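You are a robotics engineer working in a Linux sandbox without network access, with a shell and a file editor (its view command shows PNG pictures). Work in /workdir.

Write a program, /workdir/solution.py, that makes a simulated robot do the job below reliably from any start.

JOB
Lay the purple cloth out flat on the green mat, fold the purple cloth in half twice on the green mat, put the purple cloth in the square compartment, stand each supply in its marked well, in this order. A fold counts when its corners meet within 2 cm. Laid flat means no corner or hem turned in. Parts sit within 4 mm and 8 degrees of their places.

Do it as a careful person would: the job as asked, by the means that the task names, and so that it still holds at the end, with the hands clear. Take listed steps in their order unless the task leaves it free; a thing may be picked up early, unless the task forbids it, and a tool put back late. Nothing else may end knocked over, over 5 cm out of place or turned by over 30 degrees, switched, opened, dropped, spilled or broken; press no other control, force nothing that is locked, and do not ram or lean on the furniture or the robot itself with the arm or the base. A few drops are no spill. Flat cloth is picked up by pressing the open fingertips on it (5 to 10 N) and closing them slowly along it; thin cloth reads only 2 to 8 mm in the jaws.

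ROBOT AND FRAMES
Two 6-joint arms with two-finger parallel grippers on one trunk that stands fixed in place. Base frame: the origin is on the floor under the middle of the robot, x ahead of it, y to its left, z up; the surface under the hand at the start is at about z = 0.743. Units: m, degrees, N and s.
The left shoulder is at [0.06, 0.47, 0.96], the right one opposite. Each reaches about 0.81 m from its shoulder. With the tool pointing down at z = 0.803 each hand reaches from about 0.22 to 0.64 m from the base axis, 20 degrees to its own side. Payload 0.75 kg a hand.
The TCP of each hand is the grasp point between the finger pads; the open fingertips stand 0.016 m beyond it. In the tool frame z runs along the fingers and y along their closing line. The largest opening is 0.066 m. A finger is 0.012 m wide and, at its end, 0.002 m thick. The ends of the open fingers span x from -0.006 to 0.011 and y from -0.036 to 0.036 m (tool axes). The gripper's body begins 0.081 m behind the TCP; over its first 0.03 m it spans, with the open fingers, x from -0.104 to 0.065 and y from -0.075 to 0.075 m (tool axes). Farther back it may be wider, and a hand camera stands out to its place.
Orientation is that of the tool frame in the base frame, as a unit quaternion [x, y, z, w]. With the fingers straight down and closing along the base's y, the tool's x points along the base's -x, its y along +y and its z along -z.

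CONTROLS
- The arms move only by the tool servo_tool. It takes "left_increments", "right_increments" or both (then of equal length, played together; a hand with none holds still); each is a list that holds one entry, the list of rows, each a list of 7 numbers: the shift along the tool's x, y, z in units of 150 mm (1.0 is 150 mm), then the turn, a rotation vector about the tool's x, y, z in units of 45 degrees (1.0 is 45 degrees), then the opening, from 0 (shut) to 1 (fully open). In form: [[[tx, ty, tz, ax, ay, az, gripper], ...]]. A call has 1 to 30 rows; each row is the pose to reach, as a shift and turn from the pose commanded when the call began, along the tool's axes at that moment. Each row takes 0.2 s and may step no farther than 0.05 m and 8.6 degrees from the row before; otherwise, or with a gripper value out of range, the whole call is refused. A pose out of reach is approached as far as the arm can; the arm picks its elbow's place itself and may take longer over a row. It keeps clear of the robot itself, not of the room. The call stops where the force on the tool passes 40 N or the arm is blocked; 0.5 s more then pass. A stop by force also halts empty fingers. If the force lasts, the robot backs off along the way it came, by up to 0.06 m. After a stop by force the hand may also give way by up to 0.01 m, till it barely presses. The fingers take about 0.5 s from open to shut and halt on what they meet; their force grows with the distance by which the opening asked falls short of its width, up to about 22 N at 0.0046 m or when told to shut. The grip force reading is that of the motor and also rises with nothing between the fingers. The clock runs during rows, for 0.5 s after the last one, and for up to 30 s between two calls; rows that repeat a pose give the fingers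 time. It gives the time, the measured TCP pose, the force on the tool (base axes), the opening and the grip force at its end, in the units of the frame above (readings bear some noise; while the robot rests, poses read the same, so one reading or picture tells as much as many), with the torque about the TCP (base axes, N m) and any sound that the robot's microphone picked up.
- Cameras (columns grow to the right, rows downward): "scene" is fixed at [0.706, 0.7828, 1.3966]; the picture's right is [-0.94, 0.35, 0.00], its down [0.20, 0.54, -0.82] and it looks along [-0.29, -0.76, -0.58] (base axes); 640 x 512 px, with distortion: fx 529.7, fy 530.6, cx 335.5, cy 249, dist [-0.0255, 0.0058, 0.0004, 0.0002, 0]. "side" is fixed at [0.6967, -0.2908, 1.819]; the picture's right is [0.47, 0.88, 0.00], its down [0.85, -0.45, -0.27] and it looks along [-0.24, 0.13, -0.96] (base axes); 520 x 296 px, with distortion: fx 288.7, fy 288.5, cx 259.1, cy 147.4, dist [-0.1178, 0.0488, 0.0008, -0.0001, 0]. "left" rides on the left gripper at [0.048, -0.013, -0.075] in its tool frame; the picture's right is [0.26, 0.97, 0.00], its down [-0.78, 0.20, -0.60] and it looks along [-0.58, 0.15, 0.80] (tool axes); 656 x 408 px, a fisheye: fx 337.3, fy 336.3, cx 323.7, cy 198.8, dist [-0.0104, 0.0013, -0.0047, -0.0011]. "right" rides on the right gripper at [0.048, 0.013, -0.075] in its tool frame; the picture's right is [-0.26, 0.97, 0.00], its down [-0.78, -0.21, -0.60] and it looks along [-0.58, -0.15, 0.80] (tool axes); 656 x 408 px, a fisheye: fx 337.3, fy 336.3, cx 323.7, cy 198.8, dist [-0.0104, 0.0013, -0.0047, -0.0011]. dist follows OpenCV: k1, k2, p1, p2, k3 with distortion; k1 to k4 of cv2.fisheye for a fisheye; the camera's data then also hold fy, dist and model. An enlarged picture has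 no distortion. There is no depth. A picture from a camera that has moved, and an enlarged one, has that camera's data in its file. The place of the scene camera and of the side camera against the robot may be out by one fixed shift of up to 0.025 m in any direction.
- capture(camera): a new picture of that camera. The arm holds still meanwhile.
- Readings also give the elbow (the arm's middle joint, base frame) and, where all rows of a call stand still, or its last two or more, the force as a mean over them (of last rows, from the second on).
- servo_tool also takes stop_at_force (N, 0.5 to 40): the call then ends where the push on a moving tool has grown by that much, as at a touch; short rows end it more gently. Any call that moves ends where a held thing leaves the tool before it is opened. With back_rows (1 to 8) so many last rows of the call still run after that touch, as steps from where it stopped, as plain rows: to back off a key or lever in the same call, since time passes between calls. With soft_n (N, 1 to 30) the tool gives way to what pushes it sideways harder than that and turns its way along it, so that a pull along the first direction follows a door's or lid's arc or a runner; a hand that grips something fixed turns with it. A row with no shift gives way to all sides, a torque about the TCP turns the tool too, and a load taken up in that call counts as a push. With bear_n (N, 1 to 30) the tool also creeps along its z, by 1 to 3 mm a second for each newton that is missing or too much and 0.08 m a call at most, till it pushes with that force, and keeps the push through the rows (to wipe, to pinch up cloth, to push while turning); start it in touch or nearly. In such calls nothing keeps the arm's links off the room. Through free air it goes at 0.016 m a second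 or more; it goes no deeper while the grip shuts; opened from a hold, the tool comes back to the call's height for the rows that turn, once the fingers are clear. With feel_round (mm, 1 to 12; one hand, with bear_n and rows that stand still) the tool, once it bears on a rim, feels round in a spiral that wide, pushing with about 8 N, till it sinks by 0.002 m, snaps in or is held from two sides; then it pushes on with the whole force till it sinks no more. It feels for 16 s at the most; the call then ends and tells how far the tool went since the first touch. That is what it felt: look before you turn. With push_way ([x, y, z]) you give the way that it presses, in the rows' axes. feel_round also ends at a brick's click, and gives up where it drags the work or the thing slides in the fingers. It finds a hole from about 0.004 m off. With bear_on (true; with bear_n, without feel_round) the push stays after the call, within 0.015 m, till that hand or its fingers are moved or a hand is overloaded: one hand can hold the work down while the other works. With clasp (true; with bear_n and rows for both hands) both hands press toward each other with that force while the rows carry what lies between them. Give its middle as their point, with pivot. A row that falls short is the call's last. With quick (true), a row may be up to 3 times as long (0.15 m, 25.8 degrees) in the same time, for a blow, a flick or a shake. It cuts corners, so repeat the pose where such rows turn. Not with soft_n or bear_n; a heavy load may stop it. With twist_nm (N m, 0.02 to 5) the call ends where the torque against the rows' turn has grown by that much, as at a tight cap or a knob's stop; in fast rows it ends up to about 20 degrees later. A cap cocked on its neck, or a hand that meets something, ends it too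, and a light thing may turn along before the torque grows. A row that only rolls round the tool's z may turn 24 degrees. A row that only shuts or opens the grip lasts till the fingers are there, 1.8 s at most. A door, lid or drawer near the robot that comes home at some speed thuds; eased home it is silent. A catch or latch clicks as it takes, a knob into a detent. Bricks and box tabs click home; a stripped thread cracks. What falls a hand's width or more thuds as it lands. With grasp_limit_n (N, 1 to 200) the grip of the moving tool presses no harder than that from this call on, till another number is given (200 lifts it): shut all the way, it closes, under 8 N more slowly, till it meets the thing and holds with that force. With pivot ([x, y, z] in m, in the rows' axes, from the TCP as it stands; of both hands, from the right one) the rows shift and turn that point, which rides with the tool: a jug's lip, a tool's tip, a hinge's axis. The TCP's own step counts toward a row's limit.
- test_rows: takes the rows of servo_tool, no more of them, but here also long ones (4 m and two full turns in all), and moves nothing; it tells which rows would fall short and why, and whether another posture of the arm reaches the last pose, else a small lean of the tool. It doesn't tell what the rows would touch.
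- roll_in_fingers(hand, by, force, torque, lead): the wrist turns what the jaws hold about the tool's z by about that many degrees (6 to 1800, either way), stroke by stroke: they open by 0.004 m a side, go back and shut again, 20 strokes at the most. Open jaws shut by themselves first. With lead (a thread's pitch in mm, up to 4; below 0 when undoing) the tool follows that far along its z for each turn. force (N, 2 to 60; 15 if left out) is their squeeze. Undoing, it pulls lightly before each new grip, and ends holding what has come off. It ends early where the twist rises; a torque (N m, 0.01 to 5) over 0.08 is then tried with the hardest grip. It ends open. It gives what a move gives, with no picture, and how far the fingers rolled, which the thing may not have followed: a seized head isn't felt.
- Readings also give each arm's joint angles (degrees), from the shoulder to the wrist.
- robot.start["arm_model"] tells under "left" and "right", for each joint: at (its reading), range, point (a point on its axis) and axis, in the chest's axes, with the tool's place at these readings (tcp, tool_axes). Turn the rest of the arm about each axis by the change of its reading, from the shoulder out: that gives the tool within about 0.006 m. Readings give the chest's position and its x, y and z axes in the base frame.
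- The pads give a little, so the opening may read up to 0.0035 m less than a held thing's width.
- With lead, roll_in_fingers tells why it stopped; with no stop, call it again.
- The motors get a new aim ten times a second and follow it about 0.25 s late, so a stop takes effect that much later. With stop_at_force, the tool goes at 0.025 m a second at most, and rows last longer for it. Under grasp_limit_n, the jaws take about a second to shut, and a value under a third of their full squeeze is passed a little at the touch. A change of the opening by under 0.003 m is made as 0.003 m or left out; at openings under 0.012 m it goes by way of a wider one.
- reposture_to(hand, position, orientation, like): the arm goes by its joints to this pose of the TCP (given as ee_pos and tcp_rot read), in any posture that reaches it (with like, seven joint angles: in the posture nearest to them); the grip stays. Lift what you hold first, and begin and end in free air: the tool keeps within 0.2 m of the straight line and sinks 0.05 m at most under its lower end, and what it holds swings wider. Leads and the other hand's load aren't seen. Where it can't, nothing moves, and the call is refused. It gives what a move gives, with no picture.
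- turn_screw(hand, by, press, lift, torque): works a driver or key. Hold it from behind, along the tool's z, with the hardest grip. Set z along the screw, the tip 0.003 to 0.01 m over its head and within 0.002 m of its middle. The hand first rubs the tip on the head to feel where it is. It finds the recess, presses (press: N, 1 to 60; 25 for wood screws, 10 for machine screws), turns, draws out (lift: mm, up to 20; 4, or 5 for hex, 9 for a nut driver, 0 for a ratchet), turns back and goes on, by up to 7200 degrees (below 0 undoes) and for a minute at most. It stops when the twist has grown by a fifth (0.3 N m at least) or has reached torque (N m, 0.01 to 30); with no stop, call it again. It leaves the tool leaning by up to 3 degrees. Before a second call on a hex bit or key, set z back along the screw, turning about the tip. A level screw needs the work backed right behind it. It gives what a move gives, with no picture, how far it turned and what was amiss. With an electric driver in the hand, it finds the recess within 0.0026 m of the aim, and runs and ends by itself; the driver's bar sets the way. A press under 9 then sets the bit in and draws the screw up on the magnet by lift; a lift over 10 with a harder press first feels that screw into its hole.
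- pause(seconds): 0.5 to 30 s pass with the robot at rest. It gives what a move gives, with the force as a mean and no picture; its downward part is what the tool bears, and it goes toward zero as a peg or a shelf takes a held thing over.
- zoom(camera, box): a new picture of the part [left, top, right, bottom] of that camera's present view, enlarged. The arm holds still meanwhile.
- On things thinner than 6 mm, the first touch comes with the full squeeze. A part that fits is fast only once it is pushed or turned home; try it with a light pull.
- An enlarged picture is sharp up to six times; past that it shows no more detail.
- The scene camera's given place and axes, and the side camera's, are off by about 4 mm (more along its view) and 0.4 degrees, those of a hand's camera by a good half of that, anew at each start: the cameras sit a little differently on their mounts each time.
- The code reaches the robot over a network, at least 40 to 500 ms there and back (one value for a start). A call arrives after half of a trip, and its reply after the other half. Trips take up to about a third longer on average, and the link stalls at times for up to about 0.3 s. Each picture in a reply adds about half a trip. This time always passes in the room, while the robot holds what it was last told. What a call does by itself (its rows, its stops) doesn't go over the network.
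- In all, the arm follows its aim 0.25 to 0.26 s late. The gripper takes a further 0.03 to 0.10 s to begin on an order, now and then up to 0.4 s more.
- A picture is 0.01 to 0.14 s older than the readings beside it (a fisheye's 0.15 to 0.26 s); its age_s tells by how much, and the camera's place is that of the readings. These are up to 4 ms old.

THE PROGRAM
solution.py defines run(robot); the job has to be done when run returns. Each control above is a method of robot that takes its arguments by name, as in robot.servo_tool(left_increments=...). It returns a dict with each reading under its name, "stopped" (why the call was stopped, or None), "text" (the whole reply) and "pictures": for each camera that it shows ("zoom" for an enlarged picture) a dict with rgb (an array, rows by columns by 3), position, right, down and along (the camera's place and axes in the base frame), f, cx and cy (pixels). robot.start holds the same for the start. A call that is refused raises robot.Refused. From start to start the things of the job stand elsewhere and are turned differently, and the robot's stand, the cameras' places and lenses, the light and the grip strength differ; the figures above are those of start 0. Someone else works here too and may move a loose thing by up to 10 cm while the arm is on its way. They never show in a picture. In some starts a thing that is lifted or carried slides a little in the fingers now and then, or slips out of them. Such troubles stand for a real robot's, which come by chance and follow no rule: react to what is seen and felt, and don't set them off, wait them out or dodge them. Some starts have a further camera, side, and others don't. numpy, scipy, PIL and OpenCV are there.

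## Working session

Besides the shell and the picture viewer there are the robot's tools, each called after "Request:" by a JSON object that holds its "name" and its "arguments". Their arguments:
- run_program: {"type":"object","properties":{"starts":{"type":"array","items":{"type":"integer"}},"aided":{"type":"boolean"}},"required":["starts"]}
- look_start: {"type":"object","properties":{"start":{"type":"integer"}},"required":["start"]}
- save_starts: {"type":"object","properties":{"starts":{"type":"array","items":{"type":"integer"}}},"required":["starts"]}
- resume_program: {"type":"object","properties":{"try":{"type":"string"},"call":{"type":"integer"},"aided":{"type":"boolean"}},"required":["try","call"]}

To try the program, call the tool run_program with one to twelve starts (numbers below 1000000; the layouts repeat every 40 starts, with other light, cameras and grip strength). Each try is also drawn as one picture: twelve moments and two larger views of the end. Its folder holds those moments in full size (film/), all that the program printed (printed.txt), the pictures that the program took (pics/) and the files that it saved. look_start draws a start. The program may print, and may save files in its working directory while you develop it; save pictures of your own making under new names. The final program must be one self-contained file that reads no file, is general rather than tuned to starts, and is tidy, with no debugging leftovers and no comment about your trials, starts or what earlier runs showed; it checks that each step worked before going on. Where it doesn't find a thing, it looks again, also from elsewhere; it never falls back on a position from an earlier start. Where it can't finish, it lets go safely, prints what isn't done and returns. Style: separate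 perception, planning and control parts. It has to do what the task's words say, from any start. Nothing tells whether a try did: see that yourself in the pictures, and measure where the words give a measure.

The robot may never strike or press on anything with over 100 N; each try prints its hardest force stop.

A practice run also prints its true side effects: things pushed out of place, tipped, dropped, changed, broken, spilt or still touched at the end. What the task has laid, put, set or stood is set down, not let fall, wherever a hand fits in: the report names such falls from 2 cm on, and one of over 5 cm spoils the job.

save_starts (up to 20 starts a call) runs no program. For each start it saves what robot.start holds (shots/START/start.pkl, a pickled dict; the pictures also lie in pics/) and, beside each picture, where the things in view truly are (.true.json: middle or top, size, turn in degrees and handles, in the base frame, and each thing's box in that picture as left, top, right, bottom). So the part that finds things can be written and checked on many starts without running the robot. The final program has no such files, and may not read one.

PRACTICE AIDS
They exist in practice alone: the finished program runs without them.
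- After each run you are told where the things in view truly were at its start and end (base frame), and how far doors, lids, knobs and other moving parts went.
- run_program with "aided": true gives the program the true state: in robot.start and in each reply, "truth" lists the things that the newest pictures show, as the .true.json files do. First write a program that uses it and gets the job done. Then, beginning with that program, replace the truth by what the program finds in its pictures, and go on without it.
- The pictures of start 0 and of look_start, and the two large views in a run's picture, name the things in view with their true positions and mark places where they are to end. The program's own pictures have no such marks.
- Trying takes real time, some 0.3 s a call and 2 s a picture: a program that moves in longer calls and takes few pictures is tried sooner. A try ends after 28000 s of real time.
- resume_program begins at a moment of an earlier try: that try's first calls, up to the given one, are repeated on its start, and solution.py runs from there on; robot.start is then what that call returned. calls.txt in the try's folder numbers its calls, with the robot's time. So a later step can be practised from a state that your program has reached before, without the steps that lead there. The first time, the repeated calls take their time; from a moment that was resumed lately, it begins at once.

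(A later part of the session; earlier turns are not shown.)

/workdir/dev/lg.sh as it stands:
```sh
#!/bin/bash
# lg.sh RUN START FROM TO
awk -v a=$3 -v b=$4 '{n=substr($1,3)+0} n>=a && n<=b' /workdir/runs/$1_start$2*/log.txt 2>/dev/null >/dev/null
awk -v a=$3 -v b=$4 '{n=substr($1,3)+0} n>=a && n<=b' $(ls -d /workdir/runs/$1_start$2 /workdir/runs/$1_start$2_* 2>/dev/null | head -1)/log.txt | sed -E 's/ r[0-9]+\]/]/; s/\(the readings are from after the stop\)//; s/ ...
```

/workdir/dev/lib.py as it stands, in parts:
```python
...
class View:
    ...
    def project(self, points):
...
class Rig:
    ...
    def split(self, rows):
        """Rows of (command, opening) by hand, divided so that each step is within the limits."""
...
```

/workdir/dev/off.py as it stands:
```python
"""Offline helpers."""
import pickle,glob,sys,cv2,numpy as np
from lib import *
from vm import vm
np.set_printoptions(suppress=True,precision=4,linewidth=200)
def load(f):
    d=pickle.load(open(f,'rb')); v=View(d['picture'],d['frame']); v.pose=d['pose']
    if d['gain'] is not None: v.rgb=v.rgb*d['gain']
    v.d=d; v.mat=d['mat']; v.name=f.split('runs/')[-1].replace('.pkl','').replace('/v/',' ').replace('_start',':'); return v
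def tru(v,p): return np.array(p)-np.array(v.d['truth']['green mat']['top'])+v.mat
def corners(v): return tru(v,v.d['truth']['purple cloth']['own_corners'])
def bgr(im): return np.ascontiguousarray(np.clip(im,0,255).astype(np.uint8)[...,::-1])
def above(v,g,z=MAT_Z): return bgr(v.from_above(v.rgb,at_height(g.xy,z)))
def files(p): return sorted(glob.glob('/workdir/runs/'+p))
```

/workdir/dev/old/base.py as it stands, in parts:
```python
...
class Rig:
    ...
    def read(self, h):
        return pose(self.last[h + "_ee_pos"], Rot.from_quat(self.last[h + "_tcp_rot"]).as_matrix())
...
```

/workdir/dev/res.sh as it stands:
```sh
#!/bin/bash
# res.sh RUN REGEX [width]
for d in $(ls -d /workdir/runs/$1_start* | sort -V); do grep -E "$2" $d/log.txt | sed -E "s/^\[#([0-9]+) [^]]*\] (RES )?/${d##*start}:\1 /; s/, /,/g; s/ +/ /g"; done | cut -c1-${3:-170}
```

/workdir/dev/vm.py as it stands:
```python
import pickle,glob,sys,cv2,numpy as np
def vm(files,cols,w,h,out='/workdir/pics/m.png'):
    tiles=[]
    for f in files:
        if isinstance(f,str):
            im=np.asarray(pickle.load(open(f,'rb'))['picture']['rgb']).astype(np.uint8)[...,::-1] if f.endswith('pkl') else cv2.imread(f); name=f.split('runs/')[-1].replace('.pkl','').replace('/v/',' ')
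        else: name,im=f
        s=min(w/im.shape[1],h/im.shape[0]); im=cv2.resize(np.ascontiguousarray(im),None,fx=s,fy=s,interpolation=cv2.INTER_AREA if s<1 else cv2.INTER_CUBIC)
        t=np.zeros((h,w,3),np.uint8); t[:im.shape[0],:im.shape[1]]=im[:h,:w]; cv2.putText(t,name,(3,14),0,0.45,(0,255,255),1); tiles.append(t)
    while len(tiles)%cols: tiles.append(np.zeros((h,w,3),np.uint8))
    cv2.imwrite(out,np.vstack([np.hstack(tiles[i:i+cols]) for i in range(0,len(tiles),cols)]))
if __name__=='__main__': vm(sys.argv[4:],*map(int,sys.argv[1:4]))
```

Request:
{"name": "run_program", "arguments": {"starts": [0,1,2,3,4,5,6,8,9,10,13,15], "aided": true}}

```text
start 0: the program ran to its end; ended at 956 s after 589 calls; force stops 0; side effects: none; picture: runs/029_start0/film.png
truly, at the start (base frame, m): purple cloth middle [0.605, 0.352, 0.762], its own corners [[0.504, 0.399, 0.741], [0.586, 0.323, 0.741], [0.605, 0.249, 0.741], [0.646, 0.43, 0.741]], 18% lying open; green mat top [0.525, -0.04, 0.743], turned -90.0 degrees; square compartment top [0.552, -0.395, 0.745], turned -90.0 degrees; small foam ball middle [0.478, 0.426, 0.762], turned 7.0 degrees; small glue pot middle [0.48, 0.291, 0.761], turned -96.0 degrees; blue pin tube middle [0.483, 0.227, 0.764], turned -100.0 degrees; red ribbon roll middle [0.353, 0.324, 0.755], turned 89.0 degrees; gold thread bobbin middle [0.35, 0.438, 0.76], turned -61.0 degrees; wooden kit case middle [0.51, -0.395, 0.752], turned -90.0 degrees
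truly, at the end (base frame, m): purple cloth middle [0.541, -0.377, 0.752], its own corners [[0.612, -0.291, 0.753], [0.61, -0.298, 0.753], [0.595, -0.282, 0.775], [0.603, -0.299, 0.752]], 25% lying open; green mat top [0.525, -0.04, 0.743], turned -90.0 degrees; square compartment top [0.552, -0.395, 0.745], turned -90.0 degrees; small foam ball middle [0.398, -0.315, 0.77], turned 7.0 degrees; small glue pot middle [0.476, -0.146, 0.764], turned -100.0 degrees; blue pin tube middle [0.398, -0.438, 0.772], turned -26.0 degrees; red ribbon roll middle [0.399, -0.399, 0.763], turned 130.0 degrees; gold thread bobbin middle [0.441, -0.121, 0.756], turned -127.0 degrees; wooden kit case middle [0.51, -0.395, 0.752], turned -90.0 degrees

start 1: the program ran to its end; ended at 487 s after 323 calls; force stops 0; side effects: kit crepe is still touched; picture: runs/029_start1/film.png
truly, at the start (base frame, m): purple cloth middle [0.511, 0.307, 0.759], its own corners [[0.429, 0.35, 0.741], [0.479, 0.272, 0.741], [0.472, 0.205, 0.741], [0.633, 0.333, 0.743]], 22% lying open; green mat top [0.425, -0.04, 0.743], turned -90.0 degrees; square compartment top [0.452, -0.395, 0.745], turned -90.0 degrees; small foam ball middle [0.295, 0.341, 0.762], turned 97.0 degrees; small glue pot middle [0.466, 0.413, 0.761], turned -123.0 degrees; blue pin tube middle [0.356, 0.336, 0.764], turned 62.0 degrees; red ribbon roll middle [0.268, 0.268, 0.755], turned 174.0 degrees; gold thread bobbin middle [0.28, 0.205, 0.76], turned 173.0 degrees
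truly, at the end (base frame, m): purple cloth middle [0.345, 0.492, 0.837], its own corners [[0.433, 0.414, 0.743], [0.359, 0.529, 0.852], [0.397, 0.514, 0.882], [0.431, 0.431, 0.743]], 21% lying open; green mat top [0.425, -0.04, 0.743], turned -90.0 degrees; square compartment top [0.452, -0.395, 0.745], turned -90.0 degrees; small foam ball middle [0.286, 0.394, 0.76], turned -62.0 degrees; small glue pot middle [0.466, 0.413, 0.761], turned -123.0 degrees; blue pin tube middle [0.329, 0.376, 0.75], turned 11.0 degrees; red ribbon roll middle [0.268, 0.268, 0.755], turned 174.0 degrees; gold thread bobbin middle [0.28, 0.205, 0.76], turned 173.0 degrees; wooden kit case middle [0.41, -0.395, 0.752], turned -90.0 degrees

start 2: the program ran to its end; ended at 944 s after 670 calls; force stops 0; side effects: none; picture: runs/029_start2/film.png
truly, at the start (base frame, m): purple cloth middle [0.493, 0.319, 0.762], its own corners [[0.431, 0.41, 0.741], [0.456, 0.295, 0.741], [0.454, 0.218, 0.741], [0.588, 0.375, 0.741]], 21% lying open; green mat top [0.425, -0.04, 0.743], turned -90.0 degrees; square compartment top [0.452, -0.395, 0.745], turned -90.0 degrees; small foam ball middle [0.318, 0.416, 0.762], turned -176.0 degrees; small glue pot middle [0.283, 0.287, 0.761], turned -179.0 degrees; blue pin tube middle [0.38, 0.317, 0.764], turned 25.0 degrees; red ribbon roll middle [0.393, 0.388, 0.755], turned -64.0 degrees; gold thread bobbin middle [0.263, 0.233, 0.76], turned 78.0 degrees
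truly, at the end (base frame, m): purple cloth middle [0.473, -0.377, 0.75], its own corners [[0.556, -0.302, 0.75], [0.564, -0.317, 0.758], [0.564, -0.311, 0.749], [0.557, -0.318, 0.752]], 26% lying open; green mat top [0.425, -0.04, 0.743], turned -90.0 degrees; square compartment top [0.46, -0.395, 0.745], turned -90.0 degrees; small foam ball middle [0.307, -0.315, 0.77], turned -176.0 degrees; small glue pot middle [0.306, -0.477, 0.769], turned -179.0 degrees; blue pin tube middle [0.305, -0.439, 0.772], turned 26.0 degrees; red ribbon roll middle [0.306, -0.4, 0.763], turned -65.0 degrees; gold thread bobbin middle [0.306, -0.358, 0.768], turned 78.0 degrees; wooden kit case middle [0.418, -0.395, 0.752], turned -90.0 degrees

start 3: the program ran to its end; ended at 1407 s after 844 calls; force stops 0; side effects: kit crepe is still touched; picture: runs/029_start3/film.png
truly, at the start (base frame, m): purple cloth middle [0.518, 0.305, 0.76], its own corners [[0.438, 0.366, 0.741], [0.491, 0.267, 0.741], [0.502, 0.184, 0.741], [0.623, 0.32, 0.742]], 21% lying open; green mat top [0.425, -0.04, 0.743], turned -90.0 degrees; square compartment top [0.452, -0.395, 0.745], turned -90.0 degrees; small foam ball middle [0.309, 0.388, 0.762], turned 131.0 degrees; small glue pot middle [0.326, 0.229, 0.761], turned -176.0 degrees; blue pin tube middle [0.395, 0.439, 0.764], turned -85.0 degrees; red ribbon roll middle [0.321, 0.311, 0.755], turned -90.0 degrees; gold thread bobbin middle [0.375, 0.328, 0.76], turned -111.0 degrees; wooden kit case middle [0.41, -0.395, 0.752], turned -90.0 degrees
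truly, at the end (base frame, m): purple cloth middle [0.713, -0.012, 0.948], its own corners [[0.761, -0.133, 0.787], [0.7, -0.175, 1.1], [0.701, 0.14, 1.099], [0.73, 0.122, 0.813]], 14% lying open; green mat top [0.425, -0.04, 0.743], turned -90.0 degrees; square compartment top [0.452, -0.395, 0.745], turned -90.0 degrees; small foam ball middle [0.309, 0.388, 0.762], turned 131.0 degrees; small glue pot middle [0.326, 0.229, 0.761], turned -176.0 degrees; blue pin tube middle [0.395, 0.439, 0.764], turned -85.0 degrees; red ribbon roll middle [0.321, 0.311, 0.755], turned -90.0 degrees; gold thread bobbin middle [0.375, 0.328, 0.76], turned -111.0 degrees
TimeoutError: practice time limit

start 4: the program ran to its end; ended at 1155 s after 691 calls; force stops 0; side effects: none; picture: runs/029_start4/film.png
truly, at the start (base frame, m): purple cloth middle [0.533, 0.323, 0.762], its own corners [[0.449, 0.377, 0.741], [0.502, 0.286, 0.741], [0.503, 0.214, 0.741], [0.653, 0.369, 0.743]], 21% lying open; green mat top [0.475, -0.04, 0.743], turned -90.0 degrees; square compartment top [0.502, -0.395, 0.745], turned -90.0 degrees; small foam ball middle [0.43, 0.313, 0.762], turned -84.0 degrees; small glue pot middle [0.328, 0.225, 0.761], turned -143.0 degrees; blue pin tube middle [0.412, 0.246, 0.764], turned 143.0 degrees; red ribbon roll middle [0.308, 0.42, 0.755], turned -12.0 degrees; gold thread bobbin middle [0.37, 0.315, 0.76], turned 8.0 degrees
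truly, at the end (base frame, m): purple cloth middle [0.503, -0.389, 0.75], its own corners [[0.575, -0.299, 0.749], [0.578, -0.312, 0.754], [0.578, -0.303, 0.746], [0.581, -0.316, 0.761]], 26% lying open; green mat top [0.475, -0.04, 0.743], turned -90.0 degrees; square compartment top [0.502, -0.395, 0.745], turned -90.0 degrees; small foam ball middle [0.349, -0.313, 0.77], turned -81.0 degrees; small glue pot middle [0.349, -0.477, 0.769], turned -144.0 degrees; blue pin tube middle [0.349, -0.438, 0.772], turned 143.0 degrees; red ribbon roll middle [0.349, -0.401, 0.763], turned -15.0 degrees; gold thread bobbin middle [0.349, -0.359, 0.768], turned -11.0 degrees; wooden kit case middle [0.46, -0.395, 0.752], turned -90.0 degrees

start 5: the program ran to its end; ended at 1122 s after 659 calls; force stops 0; side effects: none; picture: runs/029_start5/film.png
truly, at the start (base frame, m): purple cloth middle [0.469, 0.286, 0.763], its own corners [[0.389, 0.356, 0.741], [0.44, 0.255, 0.741], [0.431, 0.181, 0.741], [0.537, 0.352, 0.741]], 20% lying open; green mat top [0.375, -0.04, 0.743], turned -90.0 degrees; square compartment top [0.402, -0.395, 0.745], turned -90.0 degrees; small foam ball middle [0.405, 0.425, 0.762], turned 96.0 degrees; small glue pot middle [0.32, 0.236, 0.761], turned -145.0 degrees; blue pin tube middle [0.337, 0.332, 0.764], turned 37.0 degrees; red ribbon roll middle [0.239, 0.245, 0.755], turned -146.0 degrees; gold thread bobbin middle [0.234, 0.366, 0.76], turned 34.0 degrees
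truly, at the end (base frame, m): purple cloth middle [0.396, -0.377, 0.75], its own corners [[0.339, -0.368, 0.748], [0.482, -0.317, 0.756], [0.484, -0.292, 0.755], [0.465, -0.296, 0.754]], 27% lying open; green mat top [0.375, -0.04, 0.743], turned -90.0 degrees; square compartment top [0.403, -0.396, 0.745], turned -90.0 degrees; small foam ball middle [0.405, 0.425, 0.762], turned 96.0 degrees; small glue pot middle [0.251, -0.48, 0.769], turned -147.0 degrees; blue pin tube middle [0.25, -0.44, 0.772], turned 34.0 degrees; red ribbon roll middle [0.25, -0.402, 0.763], turned -146.0 degrees; gold thread bobbin middle [0.25, -0.361, 0.768], turned 6.0 degrees; wooden kit case middle [0.361, -0.397, 0.752], turned -90.0 degrees

start 6: the program ran to its end; ended at 759 s after 533 calls; force stops 0; side effects: kit crepe is still touched; picture: runs/029_start6/film.png
truly, at the start (base frame, m): purple cloth middle [0.525, 0.302, 0.763], its own corners [[0.456, 0.383, 0.741], [0.485, 0.268, 0.741], [0.479, 0.192, 0.741], [0.649, 0.363, 0.742]], 26% lying open; green mat top [0.425, -0.04, 0.743], turned -90.0 degrees; square compartment top [0.452, -0.395, 0.745], turned -90.0 degrees; small foam ball middle [0.334, 0.355, 0.762], turned 18.0 degrees; small glue pot middle [0.307, 0.288, 0.761], turned 159.0 degrees; blue pin tube middle [0.347, 0.22, 0.764], turned -168.0 degrees; red ribbon roll middle [0.42, 0.46, 0.755], turned 156.0 degrees; gold thread bobbin middle [0.366, 0.291, 0.76], turned -18.0 degrees; wooden kit case middle [0.41, -0.395, 0.752], turned -90.0 degrees
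truly, at the end (base frame, m): purple cloth middle [0.355, 0.463, 0.845], its own corners [[0.39, 0.452, 0.884], [0.437, 0.408, 0.741], [0.441, 0.395, 0.746], [0.334, 0.437, 0.866]], 19% lying open; green mat top [0.425, -0.04, 0.743], turned -90.0 degrees; square compartment top [0.452, -0.395, 0.745], turned -90.0 degrees; small foam ball middle [0.315, 0.384, 0.76], turned 22.0 degrees; small glue pot middle [0.307, 0.288, 0.761], turned 159.0 degrees; blue pin tube middle [0.387, 0.285, 0.75], turned -154.0 degrees; red ribbon roll middle [0.424, 0.47, 0.755], turned 139.0 degrees; gold thread bobbin middle [0.36, 0.33, 0.753], turned 38.0 degrees; wooden kit case middle [0.41, -0.395, 0.752], turned -90.0 degrees

start 8: the program ran to its end; ended at 2111 s after 1740 calls; force stops 0; side effects: none; picture: runs/029_start8/film.png
truly, at the start (base frame, m): purple cloth middle [0.662, 0.312, 0.761], its own corners [[0.601, 0.4, 0.741], [0.57, 0.289, 0.741], [0.581, 0.257, 0.742], [0.705, 0.332, 0.78]], 20% lying open; green mat top [0.525, -0.04, 0.743], turned -90.0 degrees; square compartment top [0.552, -0.395, 0.745], turned -90.0 degrees; small foam ball middle [0.385, 0.367, 0.762], turned -76.0 degrees; small glue pot middle [0.381, 0.285, 0.761], turned -175.0 degrees; blue pin tube middle [0.443, 0.372, 0.764], turned 106.0 degrees; red ribbon roll middle [0.349, 0.22, 0.755], turned -3.0 degrees; gold thread bobbin middle [0.491, 0.227, 0.76], turned 126.0 degrees
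truly, at the end (base frame, m): purple cloth middle [0.555, -0.386, 0.749], its own corners [[0.636, -0.304, 0.753], [0.637, -0.321, 0.75], [0.629, -0.299, 0.746], [0.636, -0.307, 0.749]], 26% lying open; green mat top [0.525, -0.04, 0.743], turned -90.0 degrees; square compartment top [0.552, -0.395, 0.745], turned -90.0 degrees; small foam ball middle [0.398, -0.314, 0.77], turned -83.0 degrees; small glue pot middle [0.366, 0.136, 0.759], turned 131.0 degrees; blue pin tube middle [0.398, -0.438, 0.772], turned 106.0 degrees; red ribbon roll middle [0.398, -0.397, 0.771], turned -6.0 degrees; gold thread bobbin middle [0.475, -0.146, 0.763], turned 124.0 degrees; wooden kit case middle [0.51, -0.395, 0.752], turned -90.0 degrees
TimeoutError: practice time limit

start 9: the program ran to its end; ended at 962 s after 609 calls; force stops 0; side effects: none; picture: runs/029_start9/film.png
truly, at the start (base frame, m): purple cloth middle [0.543, 0.315, 0.764], its own corners [[0.48, 0.409, 0.741], [0.48, 0.29, 0.741], [0.474, 0.235, 0.743], [0.617, 0.385, 0.747]], 20% lying open; green mat top [0.425, -0.04, 0.743], turned -90.0 degrees; square compartment top [0.452, -0.395, 0.745], turned -90.0 degrees; small foam ball middle [0.387, 0.381, 0.762], turned -85.0 degrees; small glue pot middle [0.262, 0.223, 0.761], turned 122.0 degrees; blue pin tube middle [0.279, 0.403, 0.764], turned -134.0 degrees; red ribbon roll middle [0.391, 0.236, 0.755], turned 4.0 degrees; gold thread bobbin middle [0.299, 0.287, 0.76], turned -27.0 degrees
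truly, at the end (base frame, m): purple cloth middle [0.451, -0.372, 0.75], its own corners [[0.539, -0.317, 0.753], [0.525, -0.289, 0.768], [0.519, -0.292, 0.766], [0.52, -0.29, 0.765]], 26% lying open; green mat top [0.425, -0.04, 0.743], turned -90.0 degrees; square compartment top [0.455, -0.395, 0.745], turned -90.0 degrees; small foam ball middle [0.298, -0.315, 0.77], turned -84.0 degrees; small glue pot middle [0.302, -0.478, 0.769], turned 120.0 degrees; blue pin tube middle [0.302, -0.439, 0.772], turned -134.0 degrees; red ribbon roll middle [0.301, -0.397, 0.772], turned 4.0 degrees; gold thread bobbin middle [0.301, -0.36, 0.768], turned -31.0 degrees; wooden kit case middle [0.413, -0.396, 0.752], turned -90.0 degrees

start 10: the program ran to its end; ended at 674 s after 420 calls; force stops 0; side effects: none; picture: runs/029_start10/film.png
truly, at the start (base frame, m): purple cloth middle [0.503, 0.325, 0.763], its own corners [[0.413, 0.382, 0.741], [0.476, 0.288, 0.741], [0.489, 0.209, 0.741], [0.575, 0.387, 0.741]], 20% lying open; green mat top [0.425, -0.04, 0.743], turned -90.0 degrees; square compartment top [0.452, -0.395, 0.745], turned -90.0 degrees; small foam ball middle [0.294, 0.489, 0.762], turned -121.0 degrees; small glue pot middle [0.397, 0.433, 0.761], turned 137.0 degrees; blue pin tube middle [0.301, 0.234, 0.764], turned -55.0 degrees; red ribbon roll middle [0.364, 0.298, 0.755], turned 152.0 degrees; gold thread bobbin middle [0.402, 0.219, 0.76], turned 17.0 degrees; wooden kit case middle [0.41, -0.395, 0.752], turned -90.0 degrees
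truly, at the end (base frame, m): purple cloth middle [0.399, -0.045, 0.746], its own corners [[0.436, -0.22, 0.745], [0.432, -0.225, 0.745], [0.528, 0.085, 0.749], [0.51, 0.104, 0.744]], 50% lying open; green mat top [0.425, -0.04, 0.743], turned -90.0 degrees; square compartment top [0.452, -0.395, 0.745], turned -90.0 degrees; small foam ball middle [0.294, 0.489, 0.762], turned -121.0 degrees; small glue pot middle [0.397, 0.433, 0.761], turned 137.0 degrees; blue pin tube middle [0.301, 0.234, 0.764], turned -55.0 degrees; red ribbon roll middle [0.364, 0.298, 0.755], turned 152.0 degrees; gold thread bobbin middle [0.402, 0.219, 0.76], turned 17.0 degrees; wooden kit case middle [0.41, -0.395, 0.752], turned -90.0 degrees

start 13: the program ran to its end; ended at 769 s after 484 calls; force stops 0; side effects: none; picture: runs/029_start13/film.png
truly, at the start (base frame, m): purple cloth middle [0.631, 0.321, 0.764], its own corners [[0.537, 0.343, 0.741], [0.603, 0.273, 0.741], [0.602, 0.213, 0.741], [0.624, 0.372, 0.797]], 21% lying open; green mat top [0.525, -0.04, 0.743], turned -90.0 degrees; square compartment top [0.552, -0.395, 0.745], turned -90.0 degrees; small foam ball middle [0.424, 0.265, 0.762], turned -153.0 degrees; small glue pot middle [0.358, 0.413, 0.761], turned -144.0 degrees; blue pin tube middle [0.356, 0.215, 0.764], turned -71.0 degrees; red ribbon roll middle [0.538, 0.43, 0.755], turned 133.0 degrees; gold thread bobbin middle [0.459, 0.326, 0.76], turned -76.0 degrees; wooden kit case middle [0.51, -0.395, 0.752], turned -90.0 degrees
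truly, at the end (base frame, m): purple cloth middle [0.453, -0.046, 0.746], its own corners [[0.508, -0.22, 0.746], [0.505, -0.221, 0.752], [0.556, 0.107, 0.749], [0.557, 0.105, 0.744]], 50% lying open; green mat top [0.525, -0.04, 0.743], turned -90.0 degrees; square compartment top [0.552, -0.395, 0.745], turned -90.0 degrees; small foam ball middle [0.424, 0.265, 0.762], turned -153.0 degrees; small glue pot middle [0.358, 0.413, 0.761], turned -144.0 degrees; blue pin tube middle [0.356, 0.215, 0.764], turned -71.0 degrees; red ribbon roll middle [0.538, 0.43, 0.755], turned 133.0 degrees; gold thread bobbin middle [0.459, 0.326, 0.76], turned -76.0 degrees; wooden kit case middle [0.51, -0.395, 0.752], turned -90.0 degrees

start 15: the program ran to its end; ended at 985 s after 649 calls; force stops 0; side effects: none; picture: runs/029_start15/film.png
truly, at the start (base frame, m): purple cloth middle [0.577, 0.342, 0.762], its own corners [[0.468, 0.367, 0.741], [0.544, 0.296, 0.741], [0.546, 0.214, 0.741], [0.687, 0.444, 0.742]], 26% lying open; green mat top [0.475, -0.04, 0.743], turned -90.0 degrees; square compartment top [0.502, -0.395, 0.745], turned -90.0 degrees; small foam ball middle [0.419, 0.29, 0.762], turned -122.0 degrees; small glue pot middle [0.307, 0.323, 0.761], turned -1.0 degrees; blue pin tube middle [0.525, 0.445, 0.764], turned 122.0 degrees; red ribbon roll middle [0.329, 0.381, 0.755], turned 162.0 degrees; gold thread bobbin middle [0.338, 0.247, 0.76], turned 177.0 degrees; wooden kit case middle [0.46, -0.395, 0.752], turned -90.0 degrees
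truly, at the end (base frame, m): purple cloth middle [0.513, -0.369, 0.755], its own corners [[0.562, -0.336, 0.752], [0.546, -0.358, 0.753], [0.606, -0.368, 0.746], [0.606, -0.374, 0.747]], 27% lying open; green mat top [0.475, -0.04, 0.743], turned -90.0 degrees; square compartment top [0.502, -0.396, 0.745], turned -90.0 degrees; small foam ball middle [0.348, -0.316, 0.77], turned -122.0 degrees; small glue pot middle [0.35, -0.479, 0.769], turned 9.0 degrees; blue pin tube middle [0.349, -0.439, 0.772], turned 122.0 degrees; red ribbon roll middle [0.349, -0.402, 0.763], turned 164.0 degrees; gold thread bobbin middle [0.423, -0.147, 0.763], turned 168.0 degrees; wooden kit case middle [0.46, -0.396, 0.752], turned -90.0 degrees
```

```bash
cd /workdir/dev; cp -r src old/src_run029; ./res.sh 029 "SETBACK|Error|CHECKPOINT flat|DISAG" 70 | awk '{k=$1; sub(/:.*/,"",k); m=$0; sub(/^[^ ]* /,"",m); if(k m==last){printf "+"}else{printf "\n%s",$0}; last=k m}'; echo; for s in 0 1 2 3 4 5 6 8 9 10 13 15; do echo -n "$s: "; grep -E "after .*area|smoothed|CHECKPOINT flat" /workdir/runs/029_start$s/log.txt | sed -E 's/.*after (.).*area ([0-9.]+).*/\1\2/; s/.*smoothed ([0-9]).*/s/; s/.*CHECK.*/FLAT/' | tr '\n' ' '; echo; done
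```

```text
0:218 CHECKPOINT flat
0:444 SETBACK the glue pot would not go into its well
0:538 SETBACK the thread bobbin would not go into its well
1:195 CHECKPOINT flat
1:317 SETBACK the purple cloth was not found+
2:279 CHECKPOINT flat
2:496 SETBACK the thread bobbin does not stand in its well
2:648 SETBACK the thread bobbin is no longer where it was++
3:686 SETBACK the cloth could not be laid flat
 if time.time() - _T0 > globals().get("DEADLINE",2400): raise TimeoutE
TimeoutError: practice time limit
4:164 CHECKPOINT flat
4:293 SETBACK both layers of the cloth could not be picked up
4:325 CHECKPOINT flat
4:613 SETBACK the thread bobbin does not stand in its well
5:128 CHECKPOINT flat
5:269 SETBACK both layers of the cloth could not be picked up
5:353 CHECKPOINT flat
5:531 SETBACK the pin tube is out of reach
5:566 SETBACK the ribbon roll does not stand in its well
5:637 SETBACK the foam ball is out of reach++
6:175 CHECKPOINT flat
6:340 SETBACK both layers of the cloth could not be picked up
6:371 CHECKPOINT flat
6:531 SETBACK the purple cloth was not found
8:151 CHECKPOINT flat
8:370 SETBACK the ribbon roll does not stand in its well
8:430 SETBACK the thread bobbin would not go into its well
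8:525 SETBACK the glue pot is no longer where it was
 say("RES SETBACK",why); retreat(rig,mat); stances = {}
 if time.time() - _T0 > globals().get("DEADLINE",2400): raise TimeoutE
TimeoutError: practice time limit
9:217 CHECKPOINT flat
9:489 SETBACK the ribbon roll does not stand in its well
10:70 CHECKPOINT flat
10:179 SETBACK both layers of the cloth could not be picked up
10:321 CHECKPOINT flat
10:418 SETBACK both layers of the cloth could not be picked up
13:80 CHECKPOINT flat
13:161 SETBACK both layers of the cloth could not be picked up
13:421 CHECKPOINT flat
13:482 SETBACK both layers of the cloth could not be picked up
15:301 CHECKPOINT flat
15:508 SETBACK the thread bobbin would not go into its well
15:639 SETBACK the thread bobbin is out of reach++
0: t0.52 s0.81 t0.28 t0.37 t0.37 t0.36 s0.48 h0.86 h1.03 s s FLAT 
1: t0.57 h0.72 h0.84 h0.92 s s s h0.87 h1.02 s FLAT 
2: t0.46 s0.55 h0.81 h0.83 h0.97 s s s h0.95 s s s FLAT 
3: t0.48 t0.48 s0.63 s0.61 h1.01 s s s h1.02 h0.89 s s s h1.02 s s s s s h1.00 h0.99 s s s s s h0.98 h0.99 s s s h1.00 h1.00 s s s t0.98 s s s s s h0.99 s s s 
4: t0.36 s0.51 s0.50 h0.83 h0.87 h1.00 s s FLAT t0.51 h1.01 s FLAT 
5: t0.44 t0.44 t0.43 s0.62 h1.02 s FLAT t0.51 h0.52 s0.90 h1.03 s FLAT 
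6: t0.39 s0.56 s0.57 h0.92 s s s h1.01 s s FLAT t0.51 h1.03 s FLAT 
8: t0.42 h0.82 h0.83 h0.86 h0.87 h1.02 s s FLAT 
9: t0.45 h0.81 h0.51 t0.35 s0.57 h0.92 s s s s s h0.95 s FLAT 
10: t0.41 h1.01 s FLAT t0.52 h0.53 s0.87 h0.89 h0.88 h0.92 h1.03 s FLAT 
13: t0.30 h1.01 s s FLAT t0.52 t0.53 h0.49 s0.36 h0.39 t0.44 s0.74 h0.74 h0.75 h0.97 s s s h1.02 s FLAT 
15: t0.40 s0.58 h1.02 s s s h1.03 h0.91 s s s s s h0.89 h1.02 s s FLAT 
```

```bash
cd /workdir/dev; python3 - <<'P'
import re,ast
for s in (0,1,2,4,5,6,8,9,10,13,15):
    out=''
    on=False
    for l in open(f'/workdir/runs/029_start{s}/log.txt'):
        n=l[2:].split()[0]; t=l.split('] ',1)[-1].strip().replace(', ',',')
        if 'CHECKPOINT flat' in l: on=True; out+=f'\n{s}:{n}'; f1=False
        if 'SETBACK' in l or 'CHECKPOINT F2' in l: on=False
        if not on: continue
        if 'RES curled' in l:
            c=ast.literal_eval(t.split('mat)')[1].strip()); out+=' curl z%d'%max(c,key=lambda p:p[0]-p[1])[2]
        elif 'CHECKPOINT F1' in l: f1=True
        elif re.search('RES (released|swept)',l): out+=' '+t[4]+t.split(' ',2)[2]
        elif 'RES nipped' in l and f1:
            v=ast.literal_eval(t[11:]); out+=' (%s,%s,%s)'%(v[0][1],v[1][1],'/'.join(str(p[2]) for p in v[1][4]))
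    print(out,end='')
P
```

```text
0:218 curl z2 r[[-8,-4,12,4],[-2,-2,7,1]] s[[-9,-3,11,4],[-4,-2,5,1]] (2.5,1.8,8/13) r32 [[-7,-4,3],[-13,3,4],[20,3,4],[0,-2,10]] s33 [[-9,-2,2],[-14,4,3],[19,3,3],[4,-5,7]]
1:195 curl z1 r[[0,-6,3,1],[-4,-14,13,1]] s[[0,-6,3,1],[-5,-13,11,1]] (2.0,2.2,0/-30) (2.5,2.7,10/26) r194 [[-59,-38,0],[-44,-29,0],[61,7,146],[42,60,110]] s179 [[-52,-41,0],[-35,-34,0],[43,14,142],[44,61,111]]
2:279 curl z10 curl z16 r[[0,-8,7,2],[3,0,10,8]] s[[1,-6,7,2],[3,1,10,8]] (1.6,1.6,11/-33) (2.4,2.4,11/13) r29 [[-7,-8,3],[-11,-9,6],[13,7,1],[5,10,6]] s29 [[-7,-8,3],[-11,-8,6],[13,8,1],[5,8,6]]
4:164 curl z1 curl z1 r[[-6,-1,12,1],[-3,-10,3,1]] s[[-4,-1,5,1],[-4,-8,3,1]] (1.9,1.6,1/-27) (1.9,1.7,13/-30) (2.2,1.7,16/-31)
4:325 curl z1 curl z5 r[[-13,-10,17,1],[-2,-5,7,1]] s[[-4,-9,17,1],[-2,-4,7,1]] (1.8,1.8,14/-39) (2.5,1.9,11/-30) (2.3,2.4,10/14) r34 [[8,-6,1],[0,-5,12],[3,4,31],[-11,6,27]] s22 [[-4,0,1],[-10,-3,8],[11,1,1],[3,2,15]]
5:128 curl z7 r[[20,-11,4,1],[-7,15,2,7]] s[[20,-8,2,1],[-13,13,2,4]] (0.0,1.9,0/-25) (2.2,1.9,0/-37) (2.6,1.9,1/-30)
5:353 curl z1 r[[-21,-5,3,1],[-13,3,7,1]] s[[-23,-4,3,2],[-15,-2,11,1]] (2.6,1.6,1/16) r170 [[20,-47,2],[16,-23,3],[-54,106,3],[18,-36,12]] s170 [[20,-47,2],[16,-24,3],[-53,107,3],[17,-36,12]]
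6:175 curl z1 curl z5 r[[2,-8,4,1],[0,-2,3,1]] s[[1,-5,3,1],[0,-2,3,1]] (0.0,2.1,10/-40) (0.0,1.9,12/-36) (2.5,1.9,13/-32) (2.5,1.9,12/-32) (2.3,2.3,12/-35)
6:371 curl z13 r[[0,-3,4,2],[2,-1,9,5]] s[[-1,-2,3,1],[2,-3,5,3]] (1.3,2.5,1/-30) (2.3,1.9,14/-40) (2.5,1.9,11/-38) (2.3,1.9,12/-28) (8.2,1.9,11/-29)Traceback (most recent call last):
  File "<stdin>", line 6, in <module>
IndexError: list index out of range
```

```bash
cd /workdir/dev; ./res.sh 022 "RES curled" 200 | sed 's/curled open [0-9.]* corners(mm,mat)//'; ./lg.sh 029 0 219 300 170 | grep -vE "first force|edge" | cut -d' ' -f1,3-; cat > /tmp/v1.py <<'P'
import sys; sys.path.insert(0,'/workdir/dev')
from off import *
import re
tiles=[]
for s in (0,2,5,13):
    L=open(f'/workdir/runs/029_start{s}/log.txt').read()
    for tag in ('RES curled','CHECKPOINT F1'):
        n=int(re.findall(r'\[#(\d+)[^\]]*\] '+tag,L)[-1 if s in(0,2) else 0]); v=load(f'/workdir/runs/029_start{s}/v/{n-1:03d}_scene.pkl')
        c=v.project(corners(v)); m=c.mean(0).astype(int); im=bgr(v.rgb*1.3); w=230 if 'curl' in tag else 200
        tiles.append((v.name,im[max(m[1]-150,0):m[1]+130,max(m[0]-w+30,0):m[0]+w+30]))
vm(tiles,4,360,230)
P
python3 /tmp/v1.py
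```

```text
1:119  [[-131,-156,15],[181,-153,11],[189,178,7],[-139,167,14]]
3:140  [[182,-150,6],[182,181,1],[-150,185,3],[-144,-140,1]]
5:248  [[192,-146,13],[189,176,1],[-138,187,4],[-132,-142,6]]
15:162  [[141,-147,1],[-182,-141,12],[-192,188,1],[141,180,1]]
[#225   force {'r': [0.5, 0.1, 3.9]} [array([-9.3, -4.7,  2.8])] level [1.1]
[#228 RES nipped [('r', 2.0, 19, 23)]
[#234 RES curled open 0.99  [[141, 182, 3], [142, -147, 2], [-178, -160, 13], [-193, 173, 1]]
[#242   force {'l': [0.8, 0.3, 0.8], 'r': [1.1, 0.3, 0.7]} [array([-1.2, -0.7,  6.2]), array([-2.3, -2.1, 10.4])] level [1.4, -1.4]
[#245 RES nipped [('l', 1.9, 19, 0), ('r', 1.8, 19, 0)]
[#248 RES look {'l': -13, 'r': -21} [9, 13] corner err [[0, 0, -1], [-1, 0, 0]]
[#251 RES look {'l': -2, 'r': -2} [0, 5] corner err [[1, 0, -1], [0, 1, 1]]
[#253 RES laid {'l [[-19, -9, 16, 7], [-2, 2, 20, 1]]
[#257 RES released [[-8, -4, 12, 4], [-2, -2, 7, 1]]
[#263   force {'l': [1.7, 0.5, 2.8], 'r': [-0.4, -0.6, 0.3]} [array([-7.1,  4.7,  3.1]), array([2.5, 1.3, 7.9])] level [1.6, -1.1]
[#266 RES swept [[-9, -3, 11, 4], [-4, -2, 5, 1]]
[#268 CHECKPOINT F1
[#268 RES fold1 [341, 168, 338, 168]
[#276   force {'l': [0.9, -2.8, 5.3], 'r': [0.7, 0.5, 1.0]} [array([ 2.1, -4.8, 10.8]), array([ 0.9, -1.2,  7.1])] level [2.5, 2.7]
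[#277  ['stopped in row 6 (right hand): the held thing left the tool']
[#281 RES nipped [('l', 2.5, 25, 38), ('r', 1.8, 21, 0, [[14, 0, 8], [11, 1, 13]])]
[#284 RES look {'l': None, 'r': -21} [-5] corner err [[-1, 0, 0]]
[#287 RES look {'l': -2, 'r': 0} [0] corner err [[-1, 0, 0]]
[#289 RES laid {'l 31 [[9, -5, 1], [4, 2, 3], [-7, 2, 27], [-6, 0, 21]]
[#295 RES released 32 [[-7, -4, 3], [-13, 3, 4], [20, 3, 4], [0, -2, 10]]
```

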